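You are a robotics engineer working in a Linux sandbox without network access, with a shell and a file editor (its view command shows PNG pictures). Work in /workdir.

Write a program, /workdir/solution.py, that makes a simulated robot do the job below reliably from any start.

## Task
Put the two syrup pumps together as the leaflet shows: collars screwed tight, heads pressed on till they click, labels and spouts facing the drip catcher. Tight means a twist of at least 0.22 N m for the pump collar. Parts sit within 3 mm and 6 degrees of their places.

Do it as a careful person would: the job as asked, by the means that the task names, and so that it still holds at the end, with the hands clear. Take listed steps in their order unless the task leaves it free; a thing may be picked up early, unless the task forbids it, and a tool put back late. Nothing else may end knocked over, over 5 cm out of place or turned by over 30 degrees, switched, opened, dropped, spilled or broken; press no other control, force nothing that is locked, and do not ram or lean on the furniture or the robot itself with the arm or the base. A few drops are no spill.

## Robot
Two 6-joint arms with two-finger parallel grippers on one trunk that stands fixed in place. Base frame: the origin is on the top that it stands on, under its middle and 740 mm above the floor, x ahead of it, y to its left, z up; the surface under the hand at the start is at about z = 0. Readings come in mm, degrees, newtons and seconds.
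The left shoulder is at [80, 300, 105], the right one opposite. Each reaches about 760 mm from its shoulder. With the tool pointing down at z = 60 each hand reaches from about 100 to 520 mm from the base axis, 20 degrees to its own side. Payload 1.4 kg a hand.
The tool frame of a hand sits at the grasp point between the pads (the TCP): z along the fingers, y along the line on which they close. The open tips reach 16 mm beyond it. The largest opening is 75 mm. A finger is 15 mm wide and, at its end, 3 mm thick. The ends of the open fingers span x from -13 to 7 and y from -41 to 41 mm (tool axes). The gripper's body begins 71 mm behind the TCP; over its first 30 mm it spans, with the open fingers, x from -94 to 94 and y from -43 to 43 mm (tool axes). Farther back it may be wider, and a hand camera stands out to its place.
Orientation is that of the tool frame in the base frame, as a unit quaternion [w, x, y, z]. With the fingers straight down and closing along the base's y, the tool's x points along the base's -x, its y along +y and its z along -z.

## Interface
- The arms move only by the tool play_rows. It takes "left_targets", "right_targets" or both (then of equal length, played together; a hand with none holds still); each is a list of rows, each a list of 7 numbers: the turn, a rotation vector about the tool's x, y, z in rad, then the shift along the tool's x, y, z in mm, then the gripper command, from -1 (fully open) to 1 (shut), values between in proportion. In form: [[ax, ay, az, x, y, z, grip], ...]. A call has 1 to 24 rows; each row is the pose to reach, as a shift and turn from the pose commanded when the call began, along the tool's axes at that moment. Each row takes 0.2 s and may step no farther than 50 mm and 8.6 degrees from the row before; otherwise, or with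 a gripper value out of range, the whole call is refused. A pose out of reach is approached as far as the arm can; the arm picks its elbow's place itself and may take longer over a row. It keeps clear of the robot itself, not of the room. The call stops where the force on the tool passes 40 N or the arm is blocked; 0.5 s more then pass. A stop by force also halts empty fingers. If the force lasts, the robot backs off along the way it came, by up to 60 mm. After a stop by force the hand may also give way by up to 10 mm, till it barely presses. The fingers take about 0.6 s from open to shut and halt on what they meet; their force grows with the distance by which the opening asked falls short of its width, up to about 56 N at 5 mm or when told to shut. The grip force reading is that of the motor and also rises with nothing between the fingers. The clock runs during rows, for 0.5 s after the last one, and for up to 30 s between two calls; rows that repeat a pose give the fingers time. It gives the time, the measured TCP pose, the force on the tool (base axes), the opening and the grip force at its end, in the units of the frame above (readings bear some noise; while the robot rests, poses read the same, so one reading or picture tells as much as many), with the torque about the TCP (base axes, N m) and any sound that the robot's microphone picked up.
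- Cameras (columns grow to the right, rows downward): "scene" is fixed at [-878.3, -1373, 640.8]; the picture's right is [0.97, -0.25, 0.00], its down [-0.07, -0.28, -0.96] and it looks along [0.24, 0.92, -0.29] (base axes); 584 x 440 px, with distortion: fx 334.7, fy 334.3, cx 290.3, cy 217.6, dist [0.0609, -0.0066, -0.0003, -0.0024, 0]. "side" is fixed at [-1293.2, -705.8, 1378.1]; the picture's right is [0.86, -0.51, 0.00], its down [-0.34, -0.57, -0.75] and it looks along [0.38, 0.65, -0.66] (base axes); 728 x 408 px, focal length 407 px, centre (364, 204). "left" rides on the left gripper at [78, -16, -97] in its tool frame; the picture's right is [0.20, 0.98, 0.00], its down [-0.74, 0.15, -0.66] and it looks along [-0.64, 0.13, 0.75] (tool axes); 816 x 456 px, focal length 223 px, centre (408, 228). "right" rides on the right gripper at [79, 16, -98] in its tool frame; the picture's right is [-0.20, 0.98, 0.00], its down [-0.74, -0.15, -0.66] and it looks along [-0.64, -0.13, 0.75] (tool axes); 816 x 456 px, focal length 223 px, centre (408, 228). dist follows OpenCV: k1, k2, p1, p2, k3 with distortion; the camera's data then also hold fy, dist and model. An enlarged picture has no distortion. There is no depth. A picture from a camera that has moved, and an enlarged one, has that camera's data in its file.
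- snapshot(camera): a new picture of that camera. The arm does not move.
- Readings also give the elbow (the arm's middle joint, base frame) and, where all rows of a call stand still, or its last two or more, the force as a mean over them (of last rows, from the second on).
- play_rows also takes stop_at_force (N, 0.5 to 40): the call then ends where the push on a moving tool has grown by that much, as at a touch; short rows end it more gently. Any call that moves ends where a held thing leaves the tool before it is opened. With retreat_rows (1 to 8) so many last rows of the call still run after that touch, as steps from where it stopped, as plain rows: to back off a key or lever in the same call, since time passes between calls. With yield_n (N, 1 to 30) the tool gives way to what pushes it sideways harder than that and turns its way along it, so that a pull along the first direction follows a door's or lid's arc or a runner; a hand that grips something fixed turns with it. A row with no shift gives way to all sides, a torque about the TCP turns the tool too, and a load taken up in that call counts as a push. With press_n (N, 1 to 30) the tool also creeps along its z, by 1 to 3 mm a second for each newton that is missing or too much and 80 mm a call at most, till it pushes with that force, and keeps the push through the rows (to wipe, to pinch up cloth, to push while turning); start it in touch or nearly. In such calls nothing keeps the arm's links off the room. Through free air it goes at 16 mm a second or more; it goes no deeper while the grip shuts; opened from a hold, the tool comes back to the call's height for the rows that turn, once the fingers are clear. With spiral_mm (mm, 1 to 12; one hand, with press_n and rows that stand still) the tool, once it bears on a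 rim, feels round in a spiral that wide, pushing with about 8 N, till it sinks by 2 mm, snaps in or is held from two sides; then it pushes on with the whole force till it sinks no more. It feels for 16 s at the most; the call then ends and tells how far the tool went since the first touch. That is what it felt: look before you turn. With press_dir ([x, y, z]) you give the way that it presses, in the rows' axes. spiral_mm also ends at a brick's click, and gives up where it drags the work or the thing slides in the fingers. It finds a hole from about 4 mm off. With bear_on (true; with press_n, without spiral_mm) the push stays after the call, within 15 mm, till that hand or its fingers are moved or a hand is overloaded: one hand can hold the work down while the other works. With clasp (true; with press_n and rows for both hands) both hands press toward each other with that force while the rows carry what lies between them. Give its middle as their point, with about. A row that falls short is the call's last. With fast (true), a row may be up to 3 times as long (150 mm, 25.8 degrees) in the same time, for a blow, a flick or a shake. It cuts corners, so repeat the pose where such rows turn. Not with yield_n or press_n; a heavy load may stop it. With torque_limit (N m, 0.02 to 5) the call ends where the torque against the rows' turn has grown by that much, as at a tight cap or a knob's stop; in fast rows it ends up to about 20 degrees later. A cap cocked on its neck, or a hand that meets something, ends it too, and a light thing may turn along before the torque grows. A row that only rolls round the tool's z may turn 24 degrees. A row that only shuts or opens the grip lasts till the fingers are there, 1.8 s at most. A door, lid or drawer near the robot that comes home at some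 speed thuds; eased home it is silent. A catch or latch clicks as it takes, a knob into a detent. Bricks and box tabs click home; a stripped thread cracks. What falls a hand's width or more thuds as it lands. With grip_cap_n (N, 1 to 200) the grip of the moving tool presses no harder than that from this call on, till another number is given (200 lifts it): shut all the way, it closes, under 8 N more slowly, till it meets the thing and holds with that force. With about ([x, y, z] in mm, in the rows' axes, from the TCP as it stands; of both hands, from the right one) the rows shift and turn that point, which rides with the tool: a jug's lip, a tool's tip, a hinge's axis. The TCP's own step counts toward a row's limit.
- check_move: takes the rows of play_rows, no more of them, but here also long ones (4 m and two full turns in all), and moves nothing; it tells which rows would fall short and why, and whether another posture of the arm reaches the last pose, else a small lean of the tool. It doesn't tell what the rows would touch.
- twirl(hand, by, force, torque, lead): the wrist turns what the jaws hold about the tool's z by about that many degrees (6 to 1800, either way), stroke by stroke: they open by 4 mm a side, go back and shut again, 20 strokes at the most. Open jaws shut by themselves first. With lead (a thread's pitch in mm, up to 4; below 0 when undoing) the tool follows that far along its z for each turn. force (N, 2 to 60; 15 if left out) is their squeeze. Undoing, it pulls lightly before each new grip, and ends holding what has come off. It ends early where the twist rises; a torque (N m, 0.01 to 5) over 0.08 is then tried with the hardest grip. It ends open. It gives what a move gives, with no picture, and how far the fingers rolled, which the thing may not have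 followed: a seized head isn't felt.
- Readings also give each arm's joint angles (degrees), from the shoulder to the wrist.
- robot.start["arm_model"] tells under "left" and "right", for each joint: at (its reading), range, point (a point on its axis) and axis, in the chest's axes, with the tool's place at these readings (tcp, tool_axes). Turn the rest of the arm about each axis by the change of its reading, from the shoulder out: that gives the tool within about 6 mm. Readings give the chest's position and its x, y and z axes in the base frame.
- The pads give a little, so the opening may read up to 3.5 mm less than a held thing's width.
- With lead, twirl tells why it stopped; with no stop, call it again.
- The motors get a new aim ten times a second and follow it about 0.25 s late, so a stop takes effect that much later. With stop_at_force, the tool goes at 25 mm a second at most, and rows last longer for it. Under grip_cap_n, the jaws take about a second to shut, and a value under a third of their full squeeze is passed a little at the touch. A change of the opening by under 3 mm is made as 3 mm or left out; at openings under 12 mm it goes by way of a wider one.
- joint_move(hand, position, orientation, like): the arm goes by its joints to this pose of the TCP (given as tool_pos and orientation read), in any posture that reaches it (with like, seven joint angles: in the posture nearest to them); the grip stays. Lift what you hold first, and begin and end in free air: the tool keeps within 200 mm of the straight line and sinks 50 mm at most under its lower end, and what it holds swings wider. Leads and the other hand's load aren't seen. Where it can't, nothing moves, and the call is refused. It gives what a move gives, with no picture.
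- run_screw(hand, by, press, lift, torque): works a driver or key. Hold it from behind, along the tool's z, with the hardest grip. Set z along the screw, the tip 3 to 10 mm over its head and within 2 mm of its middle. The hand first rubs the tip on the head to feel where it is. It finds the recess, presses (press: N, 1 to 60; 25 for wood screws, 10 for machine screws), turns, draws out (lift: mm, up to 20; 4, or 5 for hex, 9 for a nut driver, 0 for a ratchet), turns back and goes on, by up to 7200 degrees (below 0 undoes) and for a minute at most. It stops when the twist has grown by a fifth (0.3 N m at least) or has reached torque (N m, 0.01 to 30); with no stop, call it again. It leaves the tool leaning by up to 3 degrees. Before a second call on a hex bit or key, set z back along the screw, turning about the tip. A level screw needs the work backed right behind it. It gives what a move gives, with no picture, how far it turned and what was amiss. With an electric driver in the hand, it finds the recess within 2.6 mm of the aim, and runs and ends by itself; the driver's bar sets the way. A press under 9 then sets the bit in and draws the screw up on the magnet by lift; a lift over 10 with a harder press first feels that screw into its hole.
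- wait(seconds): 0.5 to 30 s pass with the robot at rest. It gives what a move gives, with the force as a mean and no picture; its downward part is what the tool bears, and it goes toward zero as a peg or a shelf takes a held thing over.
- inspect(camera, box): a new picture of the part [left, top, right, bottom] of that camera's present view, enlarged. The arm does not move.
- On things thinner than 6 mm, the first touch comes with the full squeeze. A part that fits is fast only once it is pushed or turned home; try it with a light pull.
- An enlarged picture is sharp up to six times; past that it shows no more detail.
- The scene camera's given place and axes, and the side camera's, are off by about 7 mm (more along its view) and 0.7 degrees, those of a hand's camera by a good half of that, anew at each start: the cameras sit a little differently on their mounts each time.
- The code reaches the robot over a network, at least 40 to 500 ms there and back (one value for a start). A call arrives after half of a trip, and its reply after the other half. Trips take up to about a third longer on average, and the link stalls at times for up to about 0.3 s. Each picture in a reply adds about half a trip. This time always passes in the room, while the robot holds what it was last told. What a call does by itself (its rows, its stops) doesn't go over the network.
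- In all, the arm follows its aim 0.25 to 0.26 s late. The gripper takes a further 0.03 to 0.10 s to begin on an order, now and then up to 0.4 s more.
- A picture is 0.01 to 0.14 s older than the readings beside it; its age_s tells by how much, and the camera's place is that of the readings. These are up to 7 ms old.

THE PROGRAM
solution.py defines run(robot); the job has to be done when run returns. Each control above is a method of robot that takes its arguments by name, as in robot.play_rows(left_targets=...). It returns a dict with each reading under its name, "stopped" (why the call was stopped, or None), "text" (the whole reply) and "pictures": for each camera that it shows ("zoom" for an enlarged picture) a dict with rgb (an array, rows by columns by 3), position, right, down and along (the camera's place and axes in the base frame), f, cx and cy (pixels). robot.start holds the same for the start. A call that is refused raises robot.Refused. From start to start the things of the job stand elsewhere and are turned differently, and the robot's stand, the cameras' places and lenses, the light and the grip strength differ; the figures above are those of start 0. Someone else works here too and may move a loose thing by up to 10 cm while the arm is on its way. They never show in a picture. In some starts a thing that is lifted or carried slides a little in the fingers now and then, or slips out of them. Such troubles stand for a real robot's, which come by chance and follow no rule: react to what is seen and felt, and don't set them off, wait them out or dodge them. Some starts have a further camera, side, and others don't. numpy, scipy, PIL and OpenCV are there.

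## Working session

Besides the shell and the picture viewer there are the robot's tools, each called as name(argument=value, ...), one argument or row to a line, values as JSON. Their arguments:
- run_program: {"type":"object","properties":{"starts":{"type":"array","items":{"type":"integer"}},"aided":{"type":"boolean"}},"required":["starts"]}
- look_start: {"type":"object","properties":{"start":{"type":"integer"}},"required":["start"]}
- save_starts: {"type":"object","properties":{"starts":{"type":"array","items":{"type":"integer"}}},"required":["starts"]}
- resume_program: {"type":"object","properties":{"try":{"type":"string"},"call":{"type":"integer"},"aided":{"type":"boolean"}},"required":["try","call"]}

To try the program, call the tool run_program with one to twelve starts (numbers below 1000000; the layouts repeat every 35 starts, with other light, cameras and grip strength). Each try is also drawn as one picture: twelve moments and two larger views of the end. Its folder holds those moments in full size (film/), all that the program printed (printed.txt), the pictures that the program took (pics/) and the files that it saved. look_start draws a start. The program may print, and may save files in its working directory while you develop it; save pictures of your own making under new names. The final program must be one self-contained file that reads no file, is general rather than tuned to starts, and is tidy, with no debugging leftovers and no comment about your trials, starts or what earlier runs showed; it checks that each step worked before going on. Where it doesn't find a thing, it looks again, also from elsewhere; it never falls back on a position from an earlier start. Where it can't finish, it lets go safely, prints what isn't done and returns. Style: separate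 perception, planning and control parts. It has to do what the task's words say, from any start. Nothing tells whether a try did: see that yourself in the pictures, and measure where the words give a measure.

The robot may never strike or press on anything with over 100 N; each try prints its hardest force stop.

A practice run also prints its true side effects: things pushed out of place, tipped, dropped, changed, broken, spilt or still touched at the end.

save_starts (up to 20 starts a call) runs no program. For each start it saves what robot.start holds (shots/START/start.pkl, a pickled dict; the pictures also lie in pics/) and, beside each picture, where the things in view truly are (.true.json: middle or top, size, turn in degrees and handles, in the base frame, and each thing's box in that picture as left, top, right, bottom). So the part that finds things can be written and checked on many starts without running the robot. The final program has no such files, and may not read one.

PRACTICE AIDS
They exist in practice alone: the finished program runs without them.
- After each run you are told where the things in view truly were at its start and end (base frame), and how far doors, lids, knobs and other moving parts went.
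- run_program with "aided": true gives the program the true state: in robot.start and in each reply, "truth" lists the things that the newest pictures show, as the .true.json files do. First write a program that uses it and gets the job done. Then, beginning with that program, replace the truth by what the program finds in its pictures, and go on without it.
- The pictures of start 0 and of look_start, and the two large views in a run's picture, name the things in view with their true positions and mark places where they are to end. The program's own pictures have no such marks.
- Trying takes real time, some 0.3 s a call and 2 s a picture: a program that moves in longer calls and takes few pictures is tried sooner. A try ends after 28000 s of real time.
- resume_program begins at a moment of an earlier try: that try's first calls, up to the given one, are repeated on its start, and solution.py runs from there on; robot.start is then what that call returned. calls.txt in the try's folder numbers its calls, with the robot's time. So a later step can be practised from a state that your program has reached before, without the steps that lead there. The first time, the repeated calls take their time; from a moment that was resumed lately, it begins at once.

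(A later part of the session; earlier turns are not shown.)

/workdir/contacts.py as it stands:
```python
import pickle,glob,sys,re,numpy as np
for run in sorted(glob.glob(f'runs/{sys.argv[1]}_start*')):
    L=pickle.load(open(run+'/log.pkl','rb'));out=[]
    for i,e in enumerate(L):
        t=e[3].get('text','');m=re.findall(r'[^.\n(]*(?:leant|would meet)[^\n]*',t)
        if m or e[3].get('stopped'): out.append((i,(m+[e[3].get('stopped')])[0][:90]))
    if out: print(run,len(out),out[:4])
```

run_program(
  starts=[105,106,107,108,109,110,111,112,113,114,115,116],
)

```text
start 105: the program ran to its end; ended at 1897 s after 1264 calls; force stops 0; side effects: none; picture: runs/027_start105/film.png
truly, at the start (base frame, mm): syrup stand middle [319.0, 16.0, 24.0], turned -95.0 degrees; drip catcher middle [195.0, 30.0, 9.0], turned -90.0 degrees; brown sugar jar middle [358.0, 180.0, 67.0], turned 85.0 degrees; pump barrel middle [145.0, 167.0, 11.0], turned -90.0 degrees; pump spring middle [339.0, 267.0, 15.0], turned 7.0 degrees; honey jar middle [545.0, -31.0, 67.0], turned -38.0 degrees; pump barrel middle [187.0, -313.0, 11.0], turned 109.0 degrees; pump plunger middle [290.0, -187.0, 46.0], turned -83.0 degrees; pump collar middle [30.0, 138.0, 16.0], turned 128.0 degrees; pump head middle [270.0, 194.0, 14.0], turned -111.0 degrees; pump collar middle [127.0, 34.0, 16.0], turned -169.0 degrees; pump head middle [404.0, -179.0, 14.0], turned 84.0 degrees; leaflet middle [532.0, 250.0, 133.0], turned -89.0 degrees; parts drainer middle [294.0, -215.0, 24.0], turned -83.0 degrees; parts drainer middle [235.0, 313.0, 24.0], turned -84.0 degrees; rice box cover middle [363.0, -500.0, 18.0], turned -90.0 degrees
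truly, at the end (base frame, mm): syrup stand middle [319.0, 16.0, 24.0], turned -95.0 degrees; drip catcher middle [288.0, 18.0, 17.0], turned -95.0 degrees; brown sugar jar middle [353.0, 59.0, 75.0], turned -96.0 degrees; pump barrel middle [352.0, 59.0, 90.0], turned 130.0 degrees; pump spring middle [352.0, 60.0, 107.0], turned -77.0 degrees; pump plunger middle [352.0, 59.0, 159.0], turned 180.0 degrees; honey jar middle [345.0, -32.0, 75.0], turned -96.0 degrees; pump barrel middle [345.0, -32.0, 90.0], turned 81.0 degrees; pump plunger middle [345.0, -32.0, 159.0], turned -40.0 degrees; pump collar middle [345.0, -32.0, 146.0], turned -100.0 degrees; pump head middle [330.0, 61.0, 198.0], turned -96.0 degrees; pump collar middle [353.0, 59.0, 146.0], turned 89.0 degrees; pump head middle [323.0, -30.0, 198.0], turned -95.0 degrees; long divider middle [231.0, -500.0, 24.0], turned -90.0 degrees; short divider middle [195.0, -500.0, 24.0], turned -90.0 degrees; short divider middle [159.0, -500.0, 24.0], turned -90.0 degrees
Both pumps are assembled.

start 106: the program ran to its end; ended at 1931 s after 1300 calls; force stops 0; side effects: none; picture: runs/027_start106/film.png
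truly, at the start (base frame, mm): syrup stand middle [500.0, -159.0, 24.0], turned 9.0 degrees; drip catcher middle [287.0, -76.0, 9.0], turned 170.0 degrees; brown sugar jar middle [173.0, 96.0, 67.0], turned -126.0 degrees; pump barrel middle [347.0, 237.0, 14.0], turned 91.0 degrees; pump spring middle [364.0, 24.0, 15.0], turned 170.0 degrees; pump plunger middle [307.0, 218.0, 46.0], turned -85.0 degrees; honey jar middle [483.0, -324.0, 67.0], turned 110.0 degrees; pump barrel middle [188.0, -190.0, 11.0], turned -50.0 degrees; pump spring middle [370.0, -222.0, 15.0], turned -3.0 degrees; pump plunger middle [295.0, -242.0, 46.0], turned -90.0 degrees; pump collar middle [402.0, 312.0, 16.0], turned 72.0 degrees; pump head middle [205.0, 360.0, 14.0], turned 173.0 degrees; pump collar middle [366.0, -309.0, 16.0], turned -176.0 degrees; pump head middle [399.0, 115.0, 14.0], turned 40.0 degrees; parts drainer middle [295.0, -270.0, 24.0], turned -90.0 degrees; parts drainer middle [305.0, 246.0, 24.0], turned -85.0 degrees
truly, at the end (base frame, mm): syrup stand middle [500.0, -159.0, 24.0], turned 9.0 degrees; drip catcher middle [505.0, -189.0, 17.0], turned -171.0 degrees; brown sugar jar middle [450.0, -137.0, 75.0], turned 7.0 degrees; pump barrel middle [541.0, -122.0, 90.0], turned 34.0 degrees; pump spring middle [541.0, -122.0, 107.0], turned -147.0 degrees; pump plunger middle [541.0, -122.0, 159.0], turned -121.0 degrees; honey jar middle [541.0, -122.0, 75.0], turned 7.0 degrees; pump plunger middle [451.0, -136.0, 159.0], turned -21.0 degrees; pump collar middle [541.0, -122.0, 146.0], turned 178.0 degrees; pump head middle [544.0, -144.0, 199.0], turned 8.0 degrees; pump collar middle [450.0, -137.0, 146.0], turned 57.0 degrees; pump head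 middle [454.0, -158.0, 198.0], turned 9.0 degrees; short divider middle [209.0, -550.0, 24.0], turned -90.0 degrees; short divider middle [245.0, -550.0, 24.0], turned -90.0 degrees; long divider middle [281.0, -550.0, 24.0], turned -90.0 degrees
Both pumps are assembled.

start 107: the program ran to its end; ended at 1774 s after 1227 calls; force stops 0; side effects: none; picture: runs/027_start107/film.png
truly, at the start (base frame, mm): syrup stand middle [380.0, -29.0, 24.0], turned -87.0 degrees; drip catcher middle [112.0, -49.0, 9.0], turned -87.0 degrees; brown sugar jar middle [407.0, 130.0, 67.0], turned 164.0 degrees; pump barrel middle [278.0, 212.0, 14.0], turned -61.0 degrees; pump spring middle [216.0, 98.0, 15.0], turned -7.0 degrees; pump plunger middle [320.0, 198.0, 46.0], turned -92.0 degrees; honey jar middle [503.0, -178.0, 67.0], turned -176.0 degrees; pump barrel middle [208.0, -223.0, 14.0], turned -95.0 degrees; pump spring middle [339.0, -199.0, 15.0], turned 175.0 degrees; pump plunger middle [262.0, -271.0, 46.0], turned -84.0 degrees; pump collar middle [434.0, 325.0, 16.0], turned -74.0 degrees; pump head middle [271.0, 31.0, 14.0], turned 167.0 degrees; pump collar middle [626.0, -171.0, 16.0], turned 7.0 degrees; pump head middle [423.0, -320.0, 14.0], turned 70.0 degrees; parts drainer middle [321.0, 226.0, 24.0], turned -92.0 degrees; parts drainer middle [264.0, -299.0, 24.0], turned -84.0 degrees
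truly, at the end (base frame, mm): syrup stand middle [380.0, -30.0, 24.0], turned -89.0 degrees; drip catcher middle [349.0, -30.0, 17.0], turned -88.0 degrees; brown sugar jar middle [408.0, 18.0, 75.0], turned -89.0 degrees; pump barrel middle [408.0, 18.0, 90.0], turned 100.0 degrees; pump plunger middle [407.0, 17.0, 159.0], turned -75.0 degrees; honey jar middle [411.0, -75.0, 75.0], turned -90.0 degrees; pump barrel middle [410.0, -75.0, 90.0], turned 67.0 degrees; pump spring middle [409.0, -75.0, 107.0], turned -171.0 degrees; pump plunger middle [410.0, -75.0, 159.0], turned -77.0 degrees; pump collar middle [411.0, -75.0, 146.0], turned 5.0 degrees; pump head middle [385.0, 16.0, 198.0], turned -87.0 degrees; pump collar middle [408.0, 18.0, 146.0], turned -171.0 degrees; pump head middle [388.0, -76.0, 198.0], turned -87.0 degrees; short divider middle [245.0, -550.0, 24.0], turned -90.0 degrees; short divider middle [209.0, -550.0, 24.0], turned -90.0 degrees; long divider middle [281.0, -550.0, 24.0], turned -90.0 degrees
Both pumps are assembled.

start 108: the program ran to its end; ended at 1847 s after 1161 calls; force stops 0; side effects: none; picture: runs/027_start108/film.png
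truly, at the start (base frame, mm): syrup stand middle [376.0, -27.0, 24.0], turned -92.0 degrees; drip catcher middle [177.0, 72.0, 9.0], turned 178.0 degrees; brown sugar jar middle [164.0, 210.0, 67.0], turned -69.0 degrees; pump barrel middle [376.0, 260.0, 11.0], turned -21.0 degrees; honey jar middle [543.0, -102.0, 67.0], turned -50.0 degrees; pump barrel middle [125.0, -129.0, 11.0], turned 166.0 degrees; pump plunger middle [307.0, -231.0, 46.0], turned -85.0 degrees; pump collar middle [424.0, 123.0, 16.0], turned -90.0 degrees; pump head middle [182.0, 334.0, 14.0], turned 121.0 degrees; pump collar middle [453.0, -173.0, 16.0], turned 172.0 degrees; pump head middle [183.0, -246.0, 14.0], turned -93.0 degrees; parts drainer middle [310.0, -259.0, 24.0], turned -85.0 degrees; parts drainer middle [295.0, 230.0, 24.0], turned -90.0 degrees; leaflet middle [604.0, 180.0, 133.0], turned -90.0 degrees; rice box cover middle [413.0, -550.0, 18.0], turned -90.0 degrees; long divider middle [281.0, -550.0, 24.0], turned -90.0 degrees
truly, at the end (base frame, mm): syrup stand middle [376.0, -27.0, 24.0], turned -92.0 degrees; drip catcher middle [344.0, -26.0, 17.0], turned -92.0 degrees; brown sugar jar middle [408.0, 18.0, 75.0], turned -93.0 degrees; pump barrel middle [408.0, 18.0, 90.0], turned 20.0 degrees; pump plunger middle [407.0, 18.0, 159.0], turned -179.0 degrees; honey jar middle [405.0, -74.0, 75.0], turned -93.0 degrees; pump barrel middle [405.0, -74.0, 90.0], turned 91.0 degrees; pump plunger middle [405.0, -74.0, 159.0], turned -52.0 degrees; pump collar middle [408.0, 18.0, 146.0], turned 108.0 degrees; pump head middle [383.0, -74.0, 198.0], turned -91.0 degrees; pump collar middle [405.0, -74.0, 146.0], turned -64.0 degrees; pump head middle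 [385.0, 18.0, 198.0], turned -92.0 degrees; short divider middle [209.0, -550.0, 24.0], turned -90.0 degrees; short divider middle [245.0, -550.0, 24.0], turned -90.0 degrees; long divider middle [281.0, -550.0, 24.0], turned -90.0 degrees
Both pumps are assembled.

start 109: the program ran to its end; ended at 1596 s after 1192 calls; force stops 0; side effects: none; picture: runs/027_start109/film.png
truly, at the start (base frame, mm): syrup stand middle [395.0, 391.0, 24.0], turned -102.0 degrees; drip catcher middle [262.0, 420.0, 9.0], turned -88.0 degrees; brown sugar jar middle [448.0, 537.0, 67.0], turned 93.0 degrees; pump barrel middle [144.0, 504.0, 11.0], turned 30.0 degrees; pump spring middle [437.0, 649.0, 15.0], turned -42.0 degrees; pump plunger middle [363.0, 590.0, 46.0], turned -90.0 degrees; honey jar middle [570.0, 303.0, 67.0], turned 114.0 degrees; pump barrel middle [113.0, 2.0, 11.0], turned -38.0 degrees; pump plunger middle [306.0, 162.0, 46.0], turned -91.0 degrees; pump collar middle [225.0, 691.0, 16.0], turned -104.0 degrees; pump head middle [292.0, 733.0, 14.0], turned -12.0 degrees; pump collar middle [485.0, 69.0, 16.0], turned 72.0 degrees; pump head middle [181.0, 207.0, 14.0], turned -9.0 degrees; lacquer rice box middle [375.0, -435.0, 25.0], turned -90.0 degrees; rice box cover middle [413.0, -150.0, 18.0], turned -90.0 degrees; long divider middle [281.0, -150.0, 24.0], turned -90.0 degrees
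truly, at the end (base frame, mm): syrup stand middle [395.0, 391.0, 24.0], turned -102.0 degrees; drip catcher middle [365.0, 397.0, 17.0], turned -102.0 degrees; brown sugar jar middle [434.0, 430.0, 75.0], turned -104.0 degrees; pump barrel middle [435.0, 429.0, 90.0], turned 100.0 degrees; pump spring middle [433.0, 429.0, 107.0], turned -79.0 degrees; pump plunger middle [434.0, 430.0, 159.0], turned -60.0 degrees; honey jar middle [415.0, 340.0, 75.0], turned -104.0 degrees; pump barrel middle [415.0, 340.0, 90.0], turned 98.0 degrees; pump plunger middle [415.0, 339.0, 159.0], turned -51.0 degrees; pump collar middle [434.0, 430.0, 146.0], turned -27.0 degrees; pump head middle [413.0, 434.0, 198.0], turned -103.0 degrees; pump collar middle [415.0, 340.0, 146.0], turned -145.0 degrees; pump head middle [393.0, 344.0, 198.0], turned -103.0 degrees
Both pumps are assembled.

start 110: the program ran to its end; ended at 1708 s after 1280 calls; force stops 0; side effects: none; picture: runs/027_start110/film.png
truly, at the start (base frame, mm): syrup stand middle [371.0, 226.0, 24.0], turned 3.0 degrees; drip catcher middle [140.0, 137.0, 9.0], turned -159.0 degrees; brown sugar jar middle [152.0, 406.0, 67.0], turned -76.0 degrees; pump barrel middle [233.0, 306.0, 11.0], turned -7.0 degrees; pump plunger middle [295.0, 402.0, 46.0], turned -90.0 degrees; honey jar middle [431.0, -92.0, 67.0], turned -11.0 degrees; pump barrel middle [514.0, 30.0, 11.0], turned 88.0 degrees; pump spring middle [355.0, -31.0, 15.0], turned -150.0 degrees; pump collar middle [452.0, 468.0, 16.0], turned 87.0 degrees; pump head middle [162.0, 256.0, 14.0], turned -1.0 degrees; pump collar middle [638.0, 10.0, 16.0], turned 83.0 degrees; pump head middle [144.0, -72.0, 14.0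], turned 41.0 degrees; rice box cover middle [413.0, -350.0, 18.0], turned -90.0 degrees; long divider middle [281.0, -350.0, 24.0], turned -90.0 degrees; short divider middle [245.0, -350.0, 24.0], turned -90.0 degrees; divider stand middle [245.0, -350.0, 9.0], turned -90.0 degrees
truly, at the end (base frame, mm): syrup stand middle [371.0, 226.0, 24.0], turned 3.0 degrees; drip catcher middle [372.0, 195.0, 17.0], turned -177.0 degrees; brown sugar jar middle [324.0, 254.0, 75.0], turned 1.0 degrees; pump barrel middle [324.0, 253.0, 90.0], turned 49.0 degrees; honey jar middle [415.0, 258.0, 75.0], turned 1.0 degrees; pump barrel middle [415.0, 257.0, 90.0], turned 149.0 degrees; pump plunger middle [415.0, 257.0, 159.0], turned -103.0 degrees; pump collar middle [324.0, 254.0, 146.0], turned 130.0 degrees; pump head middle [325.0, 231.0, 199.0], turned 3.0 degrees; pump collar middle [415.0, 258.0, 146.0], turned -157.0 degrees; pump head middle [416.0, 235.0, 199.0], turned 2.0 degrees; short divider middle [245.0, -350.0, 24.0], turned -90.0 degrees; short divider middle [209.0, -350.0, 24.0], turned -90.0 degrees; long divider middle [281.0, -350.0, 24.0], turned -90.0 degrees
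Setback: the collar isn't where it was.
Both pumps are assembled.

start 111: the program ran to its end; ended at 1946 s after 1184 calls; force stops 0; side effects: none; picture: runs/027_start111/film.png
truly, at the start (base frame, mm): syrup stand middle [370.0, -20.0, 24.0], turned -88.0 degrees; drip catcher middle [178.0, 14.0, 9.0], turned -173.0 degrees; brown sugar jar middle [383.0, 164.0, 67.0], turned -115.0 degrees; pump barrel middle [150.0, 139.0, 11.0], turned 27.0 degrees; pump spring middle [364.0, 313.0, 15.0], turned -163.0 degrees; pump plunger middle [295.0, 202.0, 46.0], turned -90.0 degrees; honey jar middle [415.0, -239.0, 67.0], turned 6.0 degrees; pump barrel middle [174.0, -273.0, 11.0], turned 174.0 degrees; pump spring middle [429.0, -141.0, 15.0], turned 38.0 degrees; pump plunger middle [299.0, -221.0, 46.0], turned -92.0 degrees; pump collar middle [415.0, 307.0, 16.0], turned -85.0 degrees; pump head middle [183.0, 258.0, 14.0], turned -91.0 degrees; pump collar middle [406.0, -328.0, 16.0], turned 56.0 degrees; pump head middle [136.0, -133.0, 14.0], turned -135.0 degrees; parts drainer middle [299.0, -248.0, 24.0], turned -92.0 degrees; parts drainer middle [295.0, 230.0, 24.0], turned -90.0 degrees
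truly, at the end (base frame, mm): syrup stand middle [371.0, -20.0, 24.0], turned -88.0 degrees; drip catcher middle [341.0, -21.0, 17.0], turned -88.0 degrees; brown sugar jar middle [399.0, 27.0, 75.0], turned -89.0 degrees; pump barrel middle [399.0, 27.0, 90.0], turned 56.0 degrees; pump plunger middle [399.0, 27.0, 159.0], turned 162.0 degrees; honey jar middle [402.0, -65.0, 75.0], turned -89.0 degrees; pump barrel middle [402.0, -65.0, 90.0], turned 110.0 degrees; pump spring middle [400.0, 28.0, 107.0], turned -29.0 degrees; pump plunger middle [402.0, -65.0, 159.0], turned -91.0 degrees; pump collar middle [399.0, 27.0, 146.0], turned -13.0 degrees; pump head middle [380.0, -65.0, 199.0], turned -88.0 degrees; pump collar middle [402.0, -65.0, 146.0], turned -131.0 degrees; pump head middle [376.0, 26.0, 198.0], turned -88.0 degrees; short divider middle [209.0, -550.0, 24.0], turned -90.0 degrees; short divider middle [245.0, -550.0, 24.0], turned -90.0 degrees; long divider middle [281.0, -550.0, 24.0], turned -90.0 degrees
Setback: the right arm was held up: a pose was out of reach.
Both pumps are assembled.

start 112: the program ran to its end; ended at 1700 s after 1237 calls; force stops 0; side effects: none; picture: runs/027_start112/film.png
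truly, at the start (base frame, mm): syrup stand middle [318.0, 121.0, 24.0], turned 3.0 degrees; drip catcher middle [147.0, 103.0, 9.0], turned -108.0 degrees; brown sugar jar middle [424.0, 516.0, 67.0], turned 58.0 degrees; pump barrel middle [410.0, 394.0, 11.0], turned -151.0 degrees; pump spring middle [467.0, 129.0, 15.0], turned -90.0 degrees; pump plunger middle [295.0, 352.0, 46.0], turned -90.0 degrees; honey jar middle [374.0, -17.0, 67.0], turned 62.0 degrees; pump barrel middle [610.0, -75.0, 11.0], turned -82.0 degrees; pump plunger middle [283.0, -114.0, 46.0], turned -94.0 degrees; pump collar middle [145.0, 320.0, 16.0], turned 12.0 degrees; pump head middle [175.0, 515.0, 14.0], turned -1.0 degrees; pump collar middle [494.0, -217.0, 16.0], turned 145.0 degrees; pump head middle [257.0, -6.0, 14.0], turned -23.0 degrees; rice box cover middle [413.0, -400.0, 18.0], turned -90.0 degrees; parts drainer middle [295.0, 380.0, 24.0], turned -90.0 degrees; long divider middle [281.0, -400.0, 24.0], turned -90.0 degrees
truly, at the end (base frame, mm): syrup stand middle [318.0, 121.0, 24.0], turned 3.0 degrees; drip catcher middle [319.0, 91.0, 17.0], turned -177.0 degrees; brown sugar jar middle [270.0, 149.0, 75.0], turned 1.0 degrees; pump barrel middle [270.0, 149.0, 90.0], turned 84.0 degrees; pump spring middle [269.0, 150.0, 107.0], turned -84.0 degrees; pump plunger middle [270.0, 149.0, 159.0], turned -166.0 degrees; honey jar middle [362.0, 153.0, 75.0], turned 1.0 degrees; pump barrel middle [362.0, 153.0, 90.0], turned 91.0 degrees; pump plunger middle [362.0, 153.0, 159.0], turned -56.0 degrees; pump collar middle [270.0, 149.0, 146.0], turned -105.0 degrees; pump head middle [363.0, 131.0, 198.0], turned 2.0 degrees; pump collar middle [362.0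, 153.0, 146.0], turned 28.0 degrees; pump head middle [271.0, 127.0, 198.0], turned 3.0 degrees; short divider middle [209.0, -400.0, 24.0], turned -90.0 degrees; short divider middle [245.0, -400.0, 24.0], turned -90.0 degrees; long divider middle [281.0, -400.0, 24.0], turned -90.0 degrees
Setback: the collar isn't where it was.
Both pumps are assembled.

start 113: the program ran to its end; ended at 1751 s after 1195 calls; force stops 0; side effects: none; picture: runs/027_start113/film.png
truly, at the start (base frame, mm): syrup stand middle [391.0, 204.0, 24.0], turned -96.0 degrees; drip catcher middle [234.0, 172.0, 9.0], turned 70.0 degrees; brown sugar jar middle [389.0, 465.0, 67.0], turned -141.0 degrees; pump barrel middle [175.0, 494.0, 19.0], turned 118.0 degrees; pump spring middle [378.0, 379.0, 15.0], turned 140.0 degrees; pump plunger middle [225.0, 411.0, 46.0], turned -75.0 degrees; honey jar middle [492.0, 2.0, 67.0], turned 104.0 degrees; pump barrel middle [341.0, -139.0, 15.0], turned -45.0 degrees; pump spring middle [410.0, 45.0, 15.0], turned -160.0 degrees; pump plunger middle [295.0, -42.0, 46.0], turned -90.0 degrees; pump collar middle [394.0, 563.0, 16.0], turned -20.0 degrees; pump head middle [472.0, 501.0, 14.0], turned -11.0 degrees; pump collar middle [545.0, -148.0, 16.0], turned 92.0 degrees; pump head middle [116.0, 33.0, 14.0], turned 116.0 degrees; rice box cover middle [413.0, -350.0, 18.0], turned -90.0 degrees; parts drainer middle [218.0, 438.0, 24.0], turned -75.0 degrees
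truly, at the end (base frame, mm): syrup stand middle [391.0, 204.0, 24.0], turned -96.0 degrees; drip catcher middle [361.0, 208.0, 17.0], turned -96.0 degrees; brown sugar jar middle [426.0, 246.0, 75.0], turned -98.0 degrees; pump barrel middle [426.0, 246.0, 90.0], turned -173.0 degrees; pump spring middle [427.0, 246.0, 107.0], turned 112.0 degrees; honey jar middle [416.0, 155.0, 75.0], turned -98.0 degrees; pump barrel middle [416.0, 155.0, 90.0], turned 95.0 degrees; pump spring middle [416.0, 154.0, 107.0], turned 126.0 degrees; pump plunger middle [415.0, 155.0, 159.0], turned -2.0 degrees; pump collar middle [426.0, 246.0, 146.0], turned 109.0 degrees; pump head middle [404.0, 249.0, 198.0], turned -96.0 degrees; pump collar middle [416.0, 155.0, 146.0], turned -97.0 degrees; pump head middle [393.0, 157.0, 199.0], turned -96.0 degrees; short divider middle [245.0, -350.0, 24.0], turned -90.0 degrees; short divider middle [209.0, -350.0, 24.0], turned -90.0 degrees; long divider middle [281.0, -350.0, 24.0], turned -90.0 degrees
Both pumps are assembled.

start 114: the program ran to its end; ended at 2314 s after 1357 calls; force stops 0; side effects: none; picture: runs/027_start114/film.png
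truly, at the start (base frame, mm): syrup stand middle [408.0, 6.0, 24.0], turned -90.0 degrees; drip catcher middle [202.0, -86.0, 9.0], turned -1.0 degrees; brown sugar jar middle [374.0, 172.0, 67.0], turned 90.0 degrees; pump barrel middle [217.0, 44.0, 11.0], turned 82.0 degrees; pump spring middle [94.0, 170.0, 15.0], turned 150.0 degrees; pump plunger middle [286.0, 212.0, 46.0], turned -88.0 degrees; honey jar middle [562.0, -174.0, 67.0], turned 170.0 degrees; pump barrel middle [192.0, -258.0, 11.0], turned -77.0 degrees; pump spring middle [508.0, -398.0, 15.0], turned -87.0 degrees; pump plunger middle [332.0, -250.0, 46.0], turned -103.0 degrees; pump head middle [387.0, 316.0, 14.0], turned 109.0 degrees; pump collar middle [472.0, -225.0, 16.0], turned -137.0 degrees; pump head middle [199.0, -169.0, 14.0], turned -123.0 degrees; parts drainer middle [326.0, -278.0, 24.0], turned -103.0 degrees; parts drainer middle [285.0, 240.0, 24.0], turned -88.0 degrees; leaflet middle [608.0, 176.0, 133.0], turned -90.0 degrees
truly, at the end (base frame, mm): syrup stand middle [408.0, 6.0, 24.0], turned -90.0 degrees; drip catcher middle [378.0, 6.0, 17.0], turned 90.0 degrees; brown sugar jar middle [438.0, 52.0, 75.0], turned -92.0 degrees; pump barrel middle [437.0, 52.0, 90.0], turned 31.0 degrees; pump spring middle [436.0, 51.0, 107.0], turned -70.0 degrees; pump plunger middle [437.0, 51.0, 159.0], turned -40.0 degrees; honey jar middle [438.0, -40.0, 75.0], turned -92.0 degrees; pump barrel middle [438.0, -41.0, 90.0], turned 54.0 degrees; pump plunger middle [438.0, -41.0, 160.0], turned -30.0 degrees; pump collar middle [438.0, -40.0, 146.0], turned -80.0 degrees; pump head middle [415.0, 51.0, 198.0], turned -90.0 degrees; pump collar middle [438.0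, 52.0, 146.0], turned 13.0 degrees; pump head middle [415.0, -41.0, 198.0], turned -90.0 degrees; short divider middle [245.0, -550.0, 24.0], turned -90.0 degrees; short divider middle [209.0, -550.0, 24.0], turned -90.0 degrees; long divider middle [281.0, -550.0, 24.0], turned -90.0 degrees
Setback: the brown jar slipped out of the fingers.
Both pumps are assembled.

start 115: the program ran to its end; ended at 1795 s after 1216 calls; force stops 0; side effects: none; picture: runs/027_start115/film.png
truly, at the start (base frame, mm): syrup stand middle [368.0, 78.0, 24.0], turned -87.0 degrees; drip catcher middle [134.0, 101.0, 9.0], turned 34.0 degrees; brown sugar jar middle [459.0, 264.0, 67.0], turned -101.0 degrees; pump barrel middle [340.0, 317.0, 15.0], turned -82.0 degrees; pump plunger middle [284.0, 279.0, 46.0], turned -88.0 degrees; honey jar middle [397.0, -90.0, 67.0], turned 12.0 degrees; pump barrel middle [452.0, -223.0, 11.0], turned -28.0 degrees; pump spring middle [459.0, -95.0, 15.0], turned -30.0 degrees; pump collar middle [341.0, 461.0, 16.0], turned -162.0 degrees; pump head middle [122.0, 404.0, 14.0], turned 162.0 degrees; pump collar middle [588.0, -116.0, 16.0], turned 105.0 degrees; pump head middle [136.0, -58.0, 14.0], turned -131.0 degrees; parts drainer middle [282.0, 307.0, 24.0], turned -88.0 degrees; rice box cover middle [413.0, -450.0, 18.0], turned -90.0 degrees; parts drainer middle [281.0, -187.0, 24.0], turned -91.0 degrees; leaflet middle [606.0, 300.0, 133.0], turned -91.0 degrees
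truly, at the end (base frame, mm): syrup stand middle [368.0, 78.0, 24.0], turned -87.0 degrees; drip catcher middle [336.0, 76.0, 17.0], turned 93.0 degrees; brown sugar jar middle [395.0, 126.0, 75.0], turned -88.0 degrees; pump barrel middle [395.0, 126.0, 90.0], turned 64.0 degrees; pump plunger middle [395.0, 125.0, 159.0], turned -166.0 degrees; honey jar middle [401.0, 34.0, 75.0], turned -88.0 degrees; pump barrel middle [401.0, 34.0, 90.0], turned 49.0 degrees; pump spring middle [395.0, 125.0, 107.0], turned -74.0 degrees; pump plunger middle [400.0, 34.0, 159.0], turned -62.0 degrees; pump collar middle [401.0, 34.0, 146.0], turned -70.0 degrees; pump head middle [378.0, 32.0, 198.0], turned -86.0 degrees; pump collar middle [395.0, 126.0, 146.0], turned 4.0 degrees; pump head middle [373.0, 124.0, 198.0], turned -86.0 degrees; short divider middle [209.0, -450.0, 24.0], turned -90.0 degrees; short divider middle [245.0, -450.0, 24.0], turned -90.0 degrees; long divider middle [281.0, -450.0, 24.0], turned -90.0 degrees
Both pumps are assembled.

start 116: the program ran to its end; ended at 2079 s after 1157 calls; force stops 0; side effects: none; picture: runs/027_start116/film.png
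truly, at the start (base frame, mm): syrup stand middle [369.0, 181.0, 24.0], turned 11.0 degrees; drip catcher middle [155.0, 141.0, 9.0], turned 2.0 degrees; brown sugar jar middle [139.0, 435.0, 67.0], turned 150.0 degrees; pump barrel middle [449.0, 542.0, 11.0], turned -145.0 degrees; pump spring middle [295.0, 302.0, 15.0], turned -90.0 degrees; pump plunger middle [310.0, 443.0, 46.0], turned -91.0 degrees; honey jar middle [529.0, -146.0, 67.0], turned 69.0 degrees; pump barrel middle [572.0, -5.0, 11.0], turned -106.0 degrees; pump spring middle [431.0, -138.0, 15.0], turned -73.0 degrees; pump plunger middle [298.0, -39.0, 46.0], turned -98.0 degrees; pump collar middle [390.0, 521.0, 16.0], turned 106.0 degrees; pump head middle [190.0, 256.0, 14.0], turned 66.0 degrees; pump collar middle [144.0, -42.0, 16.0], turned 95.0 degrees; pump head middle [145.0, 57.0, 14.0], turned 172.0 degrees; rice box cover middle [413.0, -350.0, 18.0], turned -90.0 degrees; long divider middle [281.0, -350.0, 24.0], turned -90.0 degrees
truly, at the end (base frame, mm): syrup stand middle [369.0, 181.0, 24.0], turned 11.0 degrees; drip catcher middle [374.0, 150.0, 17.0], turned 11.0 degrees; brown sugar jar middle [318.0, 202.0, 75.0], turned 10.0 degrees; pump barrel middle [408.0, 220.0, 90.0], turned 62.0 degrees; pump plunger middle [318.0, 201.0, 159.0], turned 151.0 degrees; honey jar middle [408.0, 220.0, 75.0], turned 10.0 degrees; pump barrel middle [318.0, 202.0, 90.0], turned 127.0 degrees; pump spring middle [407.0, 220.0, 107.0], turned -5.0 degrees; pump plunger middle [408.0, 219.0, 159.0], turned 9.0 degrees; pump collar middle [408.0, 220.0, 146.0], turned -138.0 degrees; pump head middle [322.0, 179.0, 198.0], turned 11.0 degrees; pump collar middle [318.0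, 202.0, 146.0], turned 75.0 degrees; pump head middle [412.0, 198.0, 199.0], turned 11.0 degrees
Setback: the catcher isn't where it was.
Both pumps are assembled.
```

```bash
cd /workdir && export OMP_NUM_THREADS=1 && python3 contacts.py 027 | cut -c1-220 | head -60; grep -n "Setback\|setback" runs/027_start111/notes.txt runs/027_start114/notes.txt | cut -c1-220
```

```text
runs/027_start111 1 [(1099, "row 4: the arm would meet the robot's body; short by 4.0 mm and 0.0 degrees)")]
runs/027_start114 1 [(145, 'stopped in row 5 (left hand): the held thing left the tool; the commanded pose is now the ')]
```

View /workdir/runs/027_start114/film.png

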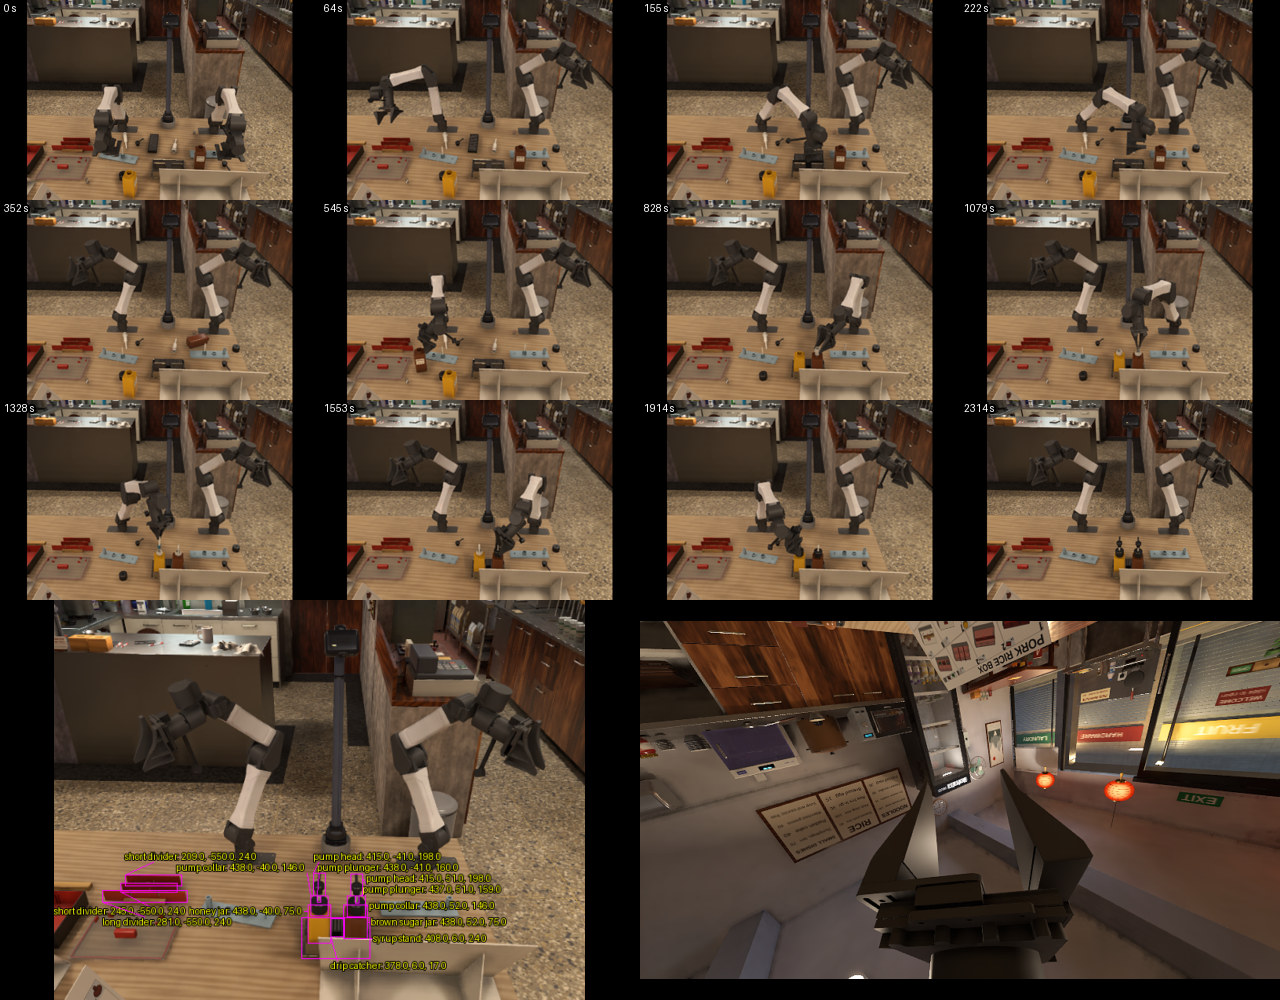

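```bash
cd /workdir && cat ev.sh nt.sh; grep -n -i "held up\|out of reach" runs/027_start111/notes.txt | cut -c1-200; sed -n 1096,1103p runs/027_start111/calls.txt | cut -c1-260
```

```text
#!/bin/bash
# ev.sh run from [to] : main events
awk -v a=$2 -v b=${3:-99999} '$1+0>=a && $1+0<=b && $2 ~ /^t[0-9]/' runs/$1/notes.txt | grep -E "^[0-9]+ t[0-9]+ (DROP|SETBACK|found|phantom|doubted \[.[^]]|move |push |searched e)" | sed 's/oint(job,k)//; s/ t[0-9]* / /' | cut -c1-${4:-90}
#!/bin/bash
# nt.sh run from to : notes between two call numbers
grep -E '^[0-9]+ t[0-9]+ [^ ]' runs/$1/notes.txt | sed 's/Traceback.*//' | awk -v a=$2 -v b=$3 '$1>=a && $1<=b' | cut -c1-${4:-125}
830:1099 t1804 SETBACK the right arm was held up: a pose was out of reach~~~~~~~~^^^^^^^^^^^
841:    raise HeldUp(f"the {self.hand} arm was held up: {reply['stopped'] or 'a pose was out of reach'}")
842:<run_path>.HeldUp: the right arm was held up: a pose was out of reach
1096 1799.8 s play_rows
1097 1801.2 s play_rows
1098 1801.7 s inspect
1099 1803.6 s play_rows
1100 1805.9 s play_rows
1101 1812.3 s play_rows
1102 1816.1 s play_rows
1103 1817.2 s play_rows
```

```bash
cd /workdir && cat src/k_arm.py src/g_paths.py
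```

```text
# ======================================================================================
# Control: moving an arm and taking pictures
# ======================================================================================


class Setback(Exception):
    """A step didn't go as planned; the text says how."""


class Unreachable(Setback):
    """A motion wasn't begun, for want of a way to its end."""


class HeldUp(Setback):
    """A motion was ended on its way."""


class Mislaid(Setback):
    """A thing isn't where it was taken to be."""

    def __init__(self, thing, text):
        super().__init__(text)
        self.thing = thing


class Arm:
    """One arm: its latest readings, what it holds, and motions given as true poses of the tool.

    aim is the pose last commanded. The joints are soft, so fine motions command them a little
    beyond their goal (lead), and how far they stay behind their aim tells how hard they press.
    load is the pose of the held thing in the tool frame, twist the torque on the tool about the vertical.
    """

    def __init__(self, robot, model):
        self.robot, self.model, self.hand = robot, model, model.hand
        self.grip, self.play, self.joints, self.lead = -1.0, 0.0, None, np.zeros(6)
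        self.held, self.load, self.hold, self.clicked = None, None, None, False
        self._read(robot.start)
        self.aim = self.reading

    def _read(self, reply, passed=()):
        w, x, y, z = reply[f"{self.hand}_orientation"]
        self.reading = pose(Rotation.from_quat([x, y, z, w]).as_matrix(), reply[f"{self.hand}_tool_pos"])
        before, self.joints = self.joints, joint_angles(self.hand, self.reading)
        if not np.isfinite(self.joints).all():
            self.joints = np.delete(reply[f"{self.hand}_joint angles"], 2)
        if before is not None:
            for swing in np.diff([before[0], *passed, self.joints[0]]):
                self.play = float(np.clip(self.play - swing / 0.12, -1, 1))
        self.opening, self.twist = reply[f"{self.hand}_opening"], reply[f"{self.hand}_wrist_torque"][2]
        self.clicked |= any(sound in str(reply.get("heard")) for sound in ("click", "snap"))
        if self.held:
            self.held.pose = self.tool @ self.load

    @property
    def tool(self):
        return self.model.tool(self.joints, self.play)

    @property
    def eye(self):
        return apply(self.tool, self.model.mount()[:3, 3])

    def is_at(self, joints):
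        return np.abs(self.joints - joints).max() < 5

    def bodies(self):
        return arm_bodies(self.hand, self.joints, self.tool, self.opening)

    def force(self):
        """The force at the pads that best explains how far the joints stay behind their aim."""
        lag = np.nan_to_num(joint_angles(self.hand, self.aim) - self.joints)
        give = levers(self.hand, self.joints, PAD)[:, :3] / JOINT_STIFFNESS[:, None]
        return np.linalg.lstsq(give / JOINT_STICKING[:, None], lag / JOINT_STICKING, rcond=None)[0]

    def _call(self, control, **arguments):
        try:
            return control(**arguments)
        except self.robot.Refused as refusal:
            raise Setback(f"the robot refused a call: {refusal}") from refusal

    def _play(self, readings, **options):
        """Plays one call through tool poses as the motors read them."""
        steps = inverse(self.aim) @ readings
        rows = np.column_stack([np.radians(rotation_vector(steps[:, :3, :3])), steps[:, :3, 3],
                                np.full(len(steps), self.grip)])
        reply = self._call(self.robot.play_rows, **{f"{self.hand}_targets": rows.tolist()}, **options)
        swings = joint_angles(self.hand, readings)[:, 0]
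        self._read(reply, [] if reply["stopped"] else swings[np.abs(swings - swings[-1]) > 0.5])
        short = "out of reach" in reply["text"] and norm(difference(readings[-1], self.reading) * (3, 3, 3, 1, 1, 1)) > 6
        self.aim = self.reading if reply["stopped"] or short else readings[-1]
        if self.held and (self.opening < self.hold.width - 6 or "left the tool" in (reply["stopped"] or "")):
            thing, self.held = self.held, None
            raise Mislaid(thing, f"the {thing.kind} slipped out of the fingers")
        if reply["stopped"] or short:
            raise HeldUp(f"the {self.hand} arm was held up: {reply['stopped'] or 'a pose was out of reach'}")

    def _trace(self, path, step, rest=1):
        """Commands the postures of a path, in rows of at most step mm, and rests for some rows."""
        poses = np.concatenate([self.aim[None], tool_pose(self.hand, np.asarray(path))])
        gaps = difference(poses[1:], poses[:-1])
        effort = np.maximum(norm(gaps[:, :3]) / min(step / 2, 7.8), norm(gaps[:, 3:]) / step) + 1e-6
        effort = np.concatenate([[0], np.cumsum(effort)])
        marks = np.linspace(0, effort[-1], int(effort[-1]) + 2)[1:]
        index = np.clip(np.searchsorted(effort, marks) - 1, 0, len(gaps) - 1)
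        rows = [blend(poses[k], poses[k + 1], (mark - effort[k]) / (effort[k + 1] - effort[k]))
                for k, mark in zip(index, marks)]
        for part in np.array_split(np.array(rows + rows[-1:] * rest), (len(rows) + rest - 1) // 24 + 1):
            self._play(part)

    def follow(self, path):
        """Travels through free air along a path of postures, and backs off along it if it is held up."""
        self.lead = np.zeros(6)
        try:
            self._trace(path[1:], 22.0 if self.held else 36.0, rest=2)
        except HeldUp:
            reached = np.argmin(norm((path - self.joints) * JOINT_WEIGHTS))
            self._trace(path[reached::-1][:12], 15.0)
            raise

    def _postures(self, tools):
        path = self.model.motor_angles(tools, self.play)
        if joint_margin(path).min() < -0.5:
            raise Unreachable(f"the {self.hand} arm can't reach the pose")
        return path

    def through(self, tools, step=12.0, force=(0.0, 0.0, 0.0), point=PAD):
        """Moves through poses, and leans on the joints so that they exert a force at a point of the tool."""
        leaning = levers(self.hand, self.joints, point)[:, :3] @ force / JOINT_STIFFNESS
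        self._trace(self._postures(tools) + self.lead + leaning, step, rest=2)

    def line(self, tool, step=12.0):
        self.through(blend(self.tool, tool, np.linspace(0, 1, 7)[1:]), step)

    def steer(self, tool, gain=0.7):
        """Adds to the lead what the tool falls short of a pose."""
        self.lead = np.clip(self.lead + gain * (self._postures(tool) - self._postures(self.tool)), -2.5, 2.5)

    def level_with(self, tool):
        """A pose moved to the tool's present height."""
        return moved(tool, (0, 0, self.tool[2, 3] - tool[2, 3]))

    def miss(self, tool, point=PAD):
        """How far a point of the tool, and what is near it, is from where a pose would put it."""
        error = difference(tool @ shift(*point), self.tool @ shift(*point))
        return np.hypot(norm(error[3:]), np.radians(norm(error[:3])) * 30)

    def settle(self, tool, tolerance=1.0, point=PAD):
        """Brings the tool, in free air, as near to a pose as the joints' friction allows."""
        if self.miss(tool) > 3:
            self.line(tool)
        for _ in range(5):
            if self.miss(tool, point) < tolerance:
                break
            self.steer(tool)
            self.through(tool[None])

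    def lower(self, tool, push=3.0, steered=np.inf, step=3.0, point=PAD):
        """Lowers the tool to a pose below it, or till a push doesn't get it further; returns the height still to go.

        It is steered sideways as long as it is higher than steered above that pose.
        """
        asked = left = self.tool[2, 3] - tool[2, 3]
        pushing = 0.0
        while left > 0.4 and pushing <= push:
            if left > steered and not pushing:
                self.steer(self.level_with(tool))
            asked = left - 2.5 if pushing else max(asked - min(step, max(left, 1.5)), left - step - 2.5)
            self.through(moved(tool, (0, 0, asked))[None], 8.0, (0, 0, -pushing), point)
            before, left = left, self.tool[2, 3] - tool[2, 3]
            note('  lower left %.1f asked %.1f push %.1f side %s strain %s' % (left, asked, pushing, (self.tool - tool)[:2, 3], self.force()))
            pushing = pushing + 1.5 if before - left < 0.9 and left - asked > 1.5 else max(pushing - 1.5, 0.0)
        return left

    def wiggle(self, radius=4.0):
        """Circles and rocks the tool a little, while it goes on pressing."""
        angles = np.linspace(0, 4 * np.pi, 17)[1:]
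        sizes = radius * np.sin(angles / 4)[:, None] ** 0.5
        offsets = np.column_stack([0 * angles, 0 * angles, 0.4 * np.sin(1.5 * angles), np.cos(angles), np.sin(angles), 0 * angles])
        aims = np.array([displaced(self.aim, self.aim[:3, 3], offset) for offset in offsets * np.nan_to_num(sizes)])
        self._play(np.concatenate([aims, [self.aim] * 2]))

    def relax(self):
        """Takes back whatever the arm presses with."""
        self.lead = np.zeros(6)
        self._trace(self.joints[None], 8.0)

    def open(self, opening):
        self.grip, self.held = max(1 - 2 * opening / FULL_OPENING, -1.0), None
        self._play(self.aim[None])

    def shut(self, force):
        self.grip = 1.0
        self._play(self.aim[None], grip_cap_n=force)

    def view(self, box=None):
        """A picture of the hand camera: the whole of it, or a box enlarged."""
        if box is None:
            picture = self._call(self.robot.snapshot, camera=self.hand)["pictures"][self.hand]
        else:
            picture = self._call(self.robot.inspect, camera=self.hand, box=box.tolist())["pictures"]["zoom"]
        axes = np.column_stack([picture["right"], picture["down"], picture["along"]])
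        camera = pose(Rotation.from_matrix(axes).as_matrix(), picture["position"])
        joints = joint_angles(self.hand, camera @ inverse(CAMERA_MOUNT[self.hand]))
        return View(self.hand, np.ascontiguousarray(picture["rgb"], np.uint8), picture["f"],
                    np.array([picture["cx"], picture["cy"]]) - 0.5, joints, self.play, self.opening,
                    self.model.camera(joints, self.play), self.model.mount())
# ======================================================================================
# Planning: clearance and paths
# ======================================================================================

CRUISE_HEIGHT, CARRY_HEIGHT, PATH_MARGIN = 155.0, 20.0, 18.0
JOINT_WEIGHTS = np.array([1.0, 1.0, 1.0, 0.6, 0.5, 0.4])
LINK_SHARES = ((0.6, 0.8, 1.0), (1.0,), (0.2, 0.4, 0.6, 0.8), (0.0, 0.5, 1.0), (0.5, 1.0))
PARKED = np.array([-50.0, -28.0, 75.0, 55.0, 90.0, 0.0])
PARKED_ARMS = {hand: arm_bodies(hand, PARKED, tool_pose(hand, PARKED), FULL_OPENING) for hand in HANDS}


@lru_cache(maxsize=None)
def hand_points(opening):
    """Points that cover the hand, in the tool frame, and the room to leave around each."""
    fingers = np.vstack([apply(body.pose, FINGER.solids[0].surface(9.0)) for body in finger_bodies(np.eye(4), opening)])
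    tips = np.vstack([apply(body.pose, FINGER.solids[0].surface(4.0)) for body in finger_bodies(np.eye(4), opening)])
    points = np.vstack([tips[tips[:, 2] > -2], fingers[fingers[:, 2] <= -2], PALM.surface[::4], HAND_CAMERA.surface[::6]])
    return points, np.clip(-points[:, 2] / 20 - 1, 0, 5)


def from_segment(points, start, end):
    offsets, way = points - start, np.subtract(end, start)
    return norm(offsets - np.clip((offsets * way).sum(-1) / (way * way).sum(-1), 0, 1)[..., None] * way)


def from_arm_feet(points):
    """How far points are from the room that the robot keeps free around the feet of its arms."""
    local = np.stack([points[..., 0], np.abs(points[..., 1]), points[..., 2]], -1) - arm_base("left") * (1, 1, 0)
    return np.minimum(from_segment(local, (0, -68, 24), (0, 68, 24)) - 52, from_segment(local, UP * 30, UP * 119) - 62)


@dataclass
class Space:
    """Where one arm may move, with its jaws at some opening and perhaps a load (posed in the tool frame).

    The room in which the other arm parks is always kept free.
    """
    model: ArmModel
    obstacles: list
    opening: float
    load: Body = None
    floor: float = 0.0
    keep_level: bool = False

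    def postures(self, tools):
        """Joint readings for the tool poses; NaN where the arm can't take them with some reserve."""
        joints = self.model.motor_angles(tools)
        return np.where((joint_margin(joints) > 1.5)[..., None] & (joints[..., 2:3] > 24), joints, np.nan)

    @cached_property
    def _points(self):
        """Points that cover the hand with its load, in the tool frame, and the room to leave around each."""
        points, room = hand_points(round(self.opening))
        carried = apply(self.load.pose, self.load.shape.surface[::3]) if self.load else np.zeros((0, 3))
        return np.vstack([points, carried]), np.concatenate([room, np.zeros(len(carried))])

    def _parts(self, joints):
        """The hand with its load, and the links, each as points per posture and the room they need."""
        points, room = self._points
        tools, frames = self.model.tool(joints), link_frames(self.model.hand, joints)
        links = [(frame[:, :3, 3] + frame[:, :3, 2] * length * share, radius)
                 for frame, length, radius, shares in zip(frames, LINK_LENGTHS, LINK_RADII, LINK_SHARES) for share in shares]
        return [(points @ tools[:, :3, :3].transpose(0, 2, 1) + tools[:, None, :3, 3], room),
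                (np.stack([link[0] for link in links], 1), np.array([link[1] for link in links]))]

    def _own_clearance(self, joints):
        """How far postures keep from those that the robot refuses as being too near to itself."""
        pivots, _, tools = arm_frames(self.model.hand, joints)
        foot, shoulder, elbow, _, wrist, _ = np.moveaxis(pivots[:, :, None], 1, 0)
        points, hand = self._points[0], hand_points(round(self.opening))[0]
        whole, fingers, camera = (part @ tools[:, :3, :3].transpose(0, 2, 1) + tools[:, None, :3, 3] for part in (
            points[(points[:, 0] < 20) | (points[:, 2] > -80)][::3], hand[hand[:, 2] > -70][::2],
            np.array([[87, -16 * SIDE[self.model.hand], -114]])))
        gaps = [((wrist - foot) * unit(shoulder - foot)).sum(-1) - 40, from_arm_feet(fingers), from_arm_feet(camera) - 15]
        return np.hstack(gaps + [from_segment(part, shoulder, elbow) - 60 for part in (whole, camera)]).min(1)

    def survey(self, joints, enough=25.0):
        """For postures (N, 6): the least distance to anything, up to enough, and the lowest height."""
        parts = self._parts(joints)
        lowest = np.min([(points[..., 2] - room).min(1) for points, room in parts], 0)
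        least = np.minimum(np.minimum(lowest - self.floor, enough), self._own_clearance(joints))
        for points, room in parts:
            low, high = points.min(1) - room.max() - enough, points.max(1) + room.max() + enough
            for body in self.obstacles + PARKED_ARMS[OTHER[self.model.hand]]:
                body_low, body_high = body.bounds
                rows = np.flatnonzero(((low < body_high) & (high > body_low)).all(1))
                reach = (room + enough)[:, None]
                row, column = np.nonzero(((points[rows] > body_low - reach) & (points[rows] < body_high + reach)).all(-1))
                if len(row):
                    np.minimum.at(least, rows[row], body.distance(points[rows[row], column]) - room[column])
        return least, lowest

    def clearance(self, joints, enough=25.0):
        """Least distance to anything for postures of any batch shape; -99 where there is no posture."""
        valid = np.isfinite(joints).all(-1)
        least = np.full(valid.shape, -99.0)
        if valid.any():
            least[valid] = self.survey(joints[valid], enough)[0]
        return least

    def _levelled(self, joints, level_tool):
        """The postures changed so that the load is as upright as at the given tool pose."""
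        tools = self.model.tool(joints)
        leaning = tools[:, :3, :3] @ level_tool[2, :3]
        righting = Rotation.from_rotvec(unit(np.cross(leaning, UP)) * np.arccos(np.clip(leaning[:, 2:], -1, 1)))
        return self.model.motor_angles(pose(righting.as_matrix() @ tools[:, :3, :3], tools[:, :3, 3]))

    def _leg(self, start, end):
        """Postures on the direct way between two."""
        path = np.linspace(start, end, int(np.abs((end - start) * JOINT_WEIGHTS).max() / 2.2) + 3)
        if self.keep_level:
            path[1:-1] = self._levelled(path[1:-1], self.model.tool(start))
        return path

    def _stops(self, start, goal, count):
        """Postures to pass through: straight up and back from both ends, and scattered above the way between."""
        share = np.clip(RANDOM.uniform(-0.2, 1.2, (count, 1)), 0, 1)
        stops = start + (goal - start) * share + RANDOM.normal(size=(count, 6)) * RANDOM.uniform(0, 30, (count, 1))
        stops[:, 1] -= RANDOM.uniform(0, 45, count)
        if self.keep_level:
            stops = self._levelled(stops, self.model.tool(start))
        exits = [moved(tool @ shift(z=-back * way), (0, 0, up * way)) for tool in self.model.tool(np.array([start, goal]))
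                 for back, up in ((0, 1), (0.6, 0.6), (1, 0)) for way in (30, 70, 120, 180)]
        stops = np.vstack([self.model.motor_angles(np.array(exits)), stops])
        return stops[(joint_margin(stops) > 3) & (stops[:, 2] > 20)]

    def _rule(self, ends, margin, height):
        """A test for postures that keep the margin and the height, as far as the way's two ends allow."""
        places, (end_least, end_lowest) = self.model.tool(ends)[:, :3, 3], self.survey(ends)

        def allowed(joints):
            least, lowest = self.survey(joints)
            gone = norm(self.model.tool(joints)[:, None, :3, 3] - places)
            return ((least >= np.minimum((end_least - 1.5 + 0.12 * gone).min(1), margin))
                    & (lowest >= np.minimum((end_lowest - 30 + 0.6 * gone).min(1), height)))
        return allowed

    def _search(self, stops, allowed):
        """A short path of allowed legs from the first stop to the second, or None."""
        @lru_cache(maxsize=None)
        def passable(first, second):
            leg = self._leg(stops[first], stops[second])
            return joint_margin(leg[1:-1]).min() > 0.5 and np.abs(np.diff(leg, axis=0)).max() < 12 and allowed(leg).all()

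        lengths = norm((stops[:, None] - stops) * JOINT_WEIGHTS)
        lengths += lengths ** 2 / 40 + 2
        for _ in range(60):
            onward, chain = dijkstra(lengths, indices=1, return_predecessors=True)[1], [0]
            while chain[-1] > 1 or len(chain) == 1:
                chain.append(onward[chain[-1]])
            if chain[-1] < 0:
                return None
            blocked = [leg for leg in zip(chain, chain[1:]) if not passable(*leg)]
            for first, second in blocked:
                lengths[first, second] = lengths[second, first] = 0
            if not blocked:
                path = [stops[0]]
                while len(chain) > 1:
                    skip = next(k for k in range(len(chain) - 1, 0, -1) if passable(chain[0], chain[k]))
                    path, chain = [*path, *self._leg(stops[chain[0]], stops[chain[skip]])[1:]], chain[skip:]
        return None

    def route(self, start, goal):
        """Postures that lead clear of everything from start to goal, or None."""
        ends = np.array([start, goal])
        heights = (CARRY_HEIGHT, CARRY_HEIGHT) if self.load else (CRUISE_HEIGHT, 60.0)
        for margin, height, count in zip((PATH_MARGIN, PATH_MARGIN, 8.0), (*heights, 0.0), (120, 300, 900)):
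            allowed, stops = self._rule(ends, margin, height), self._stops(start, goal, count)
            path = self._search(ends, allowed)
            if path is None:
                path = self._search(np.vstack([ends, stops[allowed(stops)]]), allowed)
            if path is not None:
                return path
        return None
```

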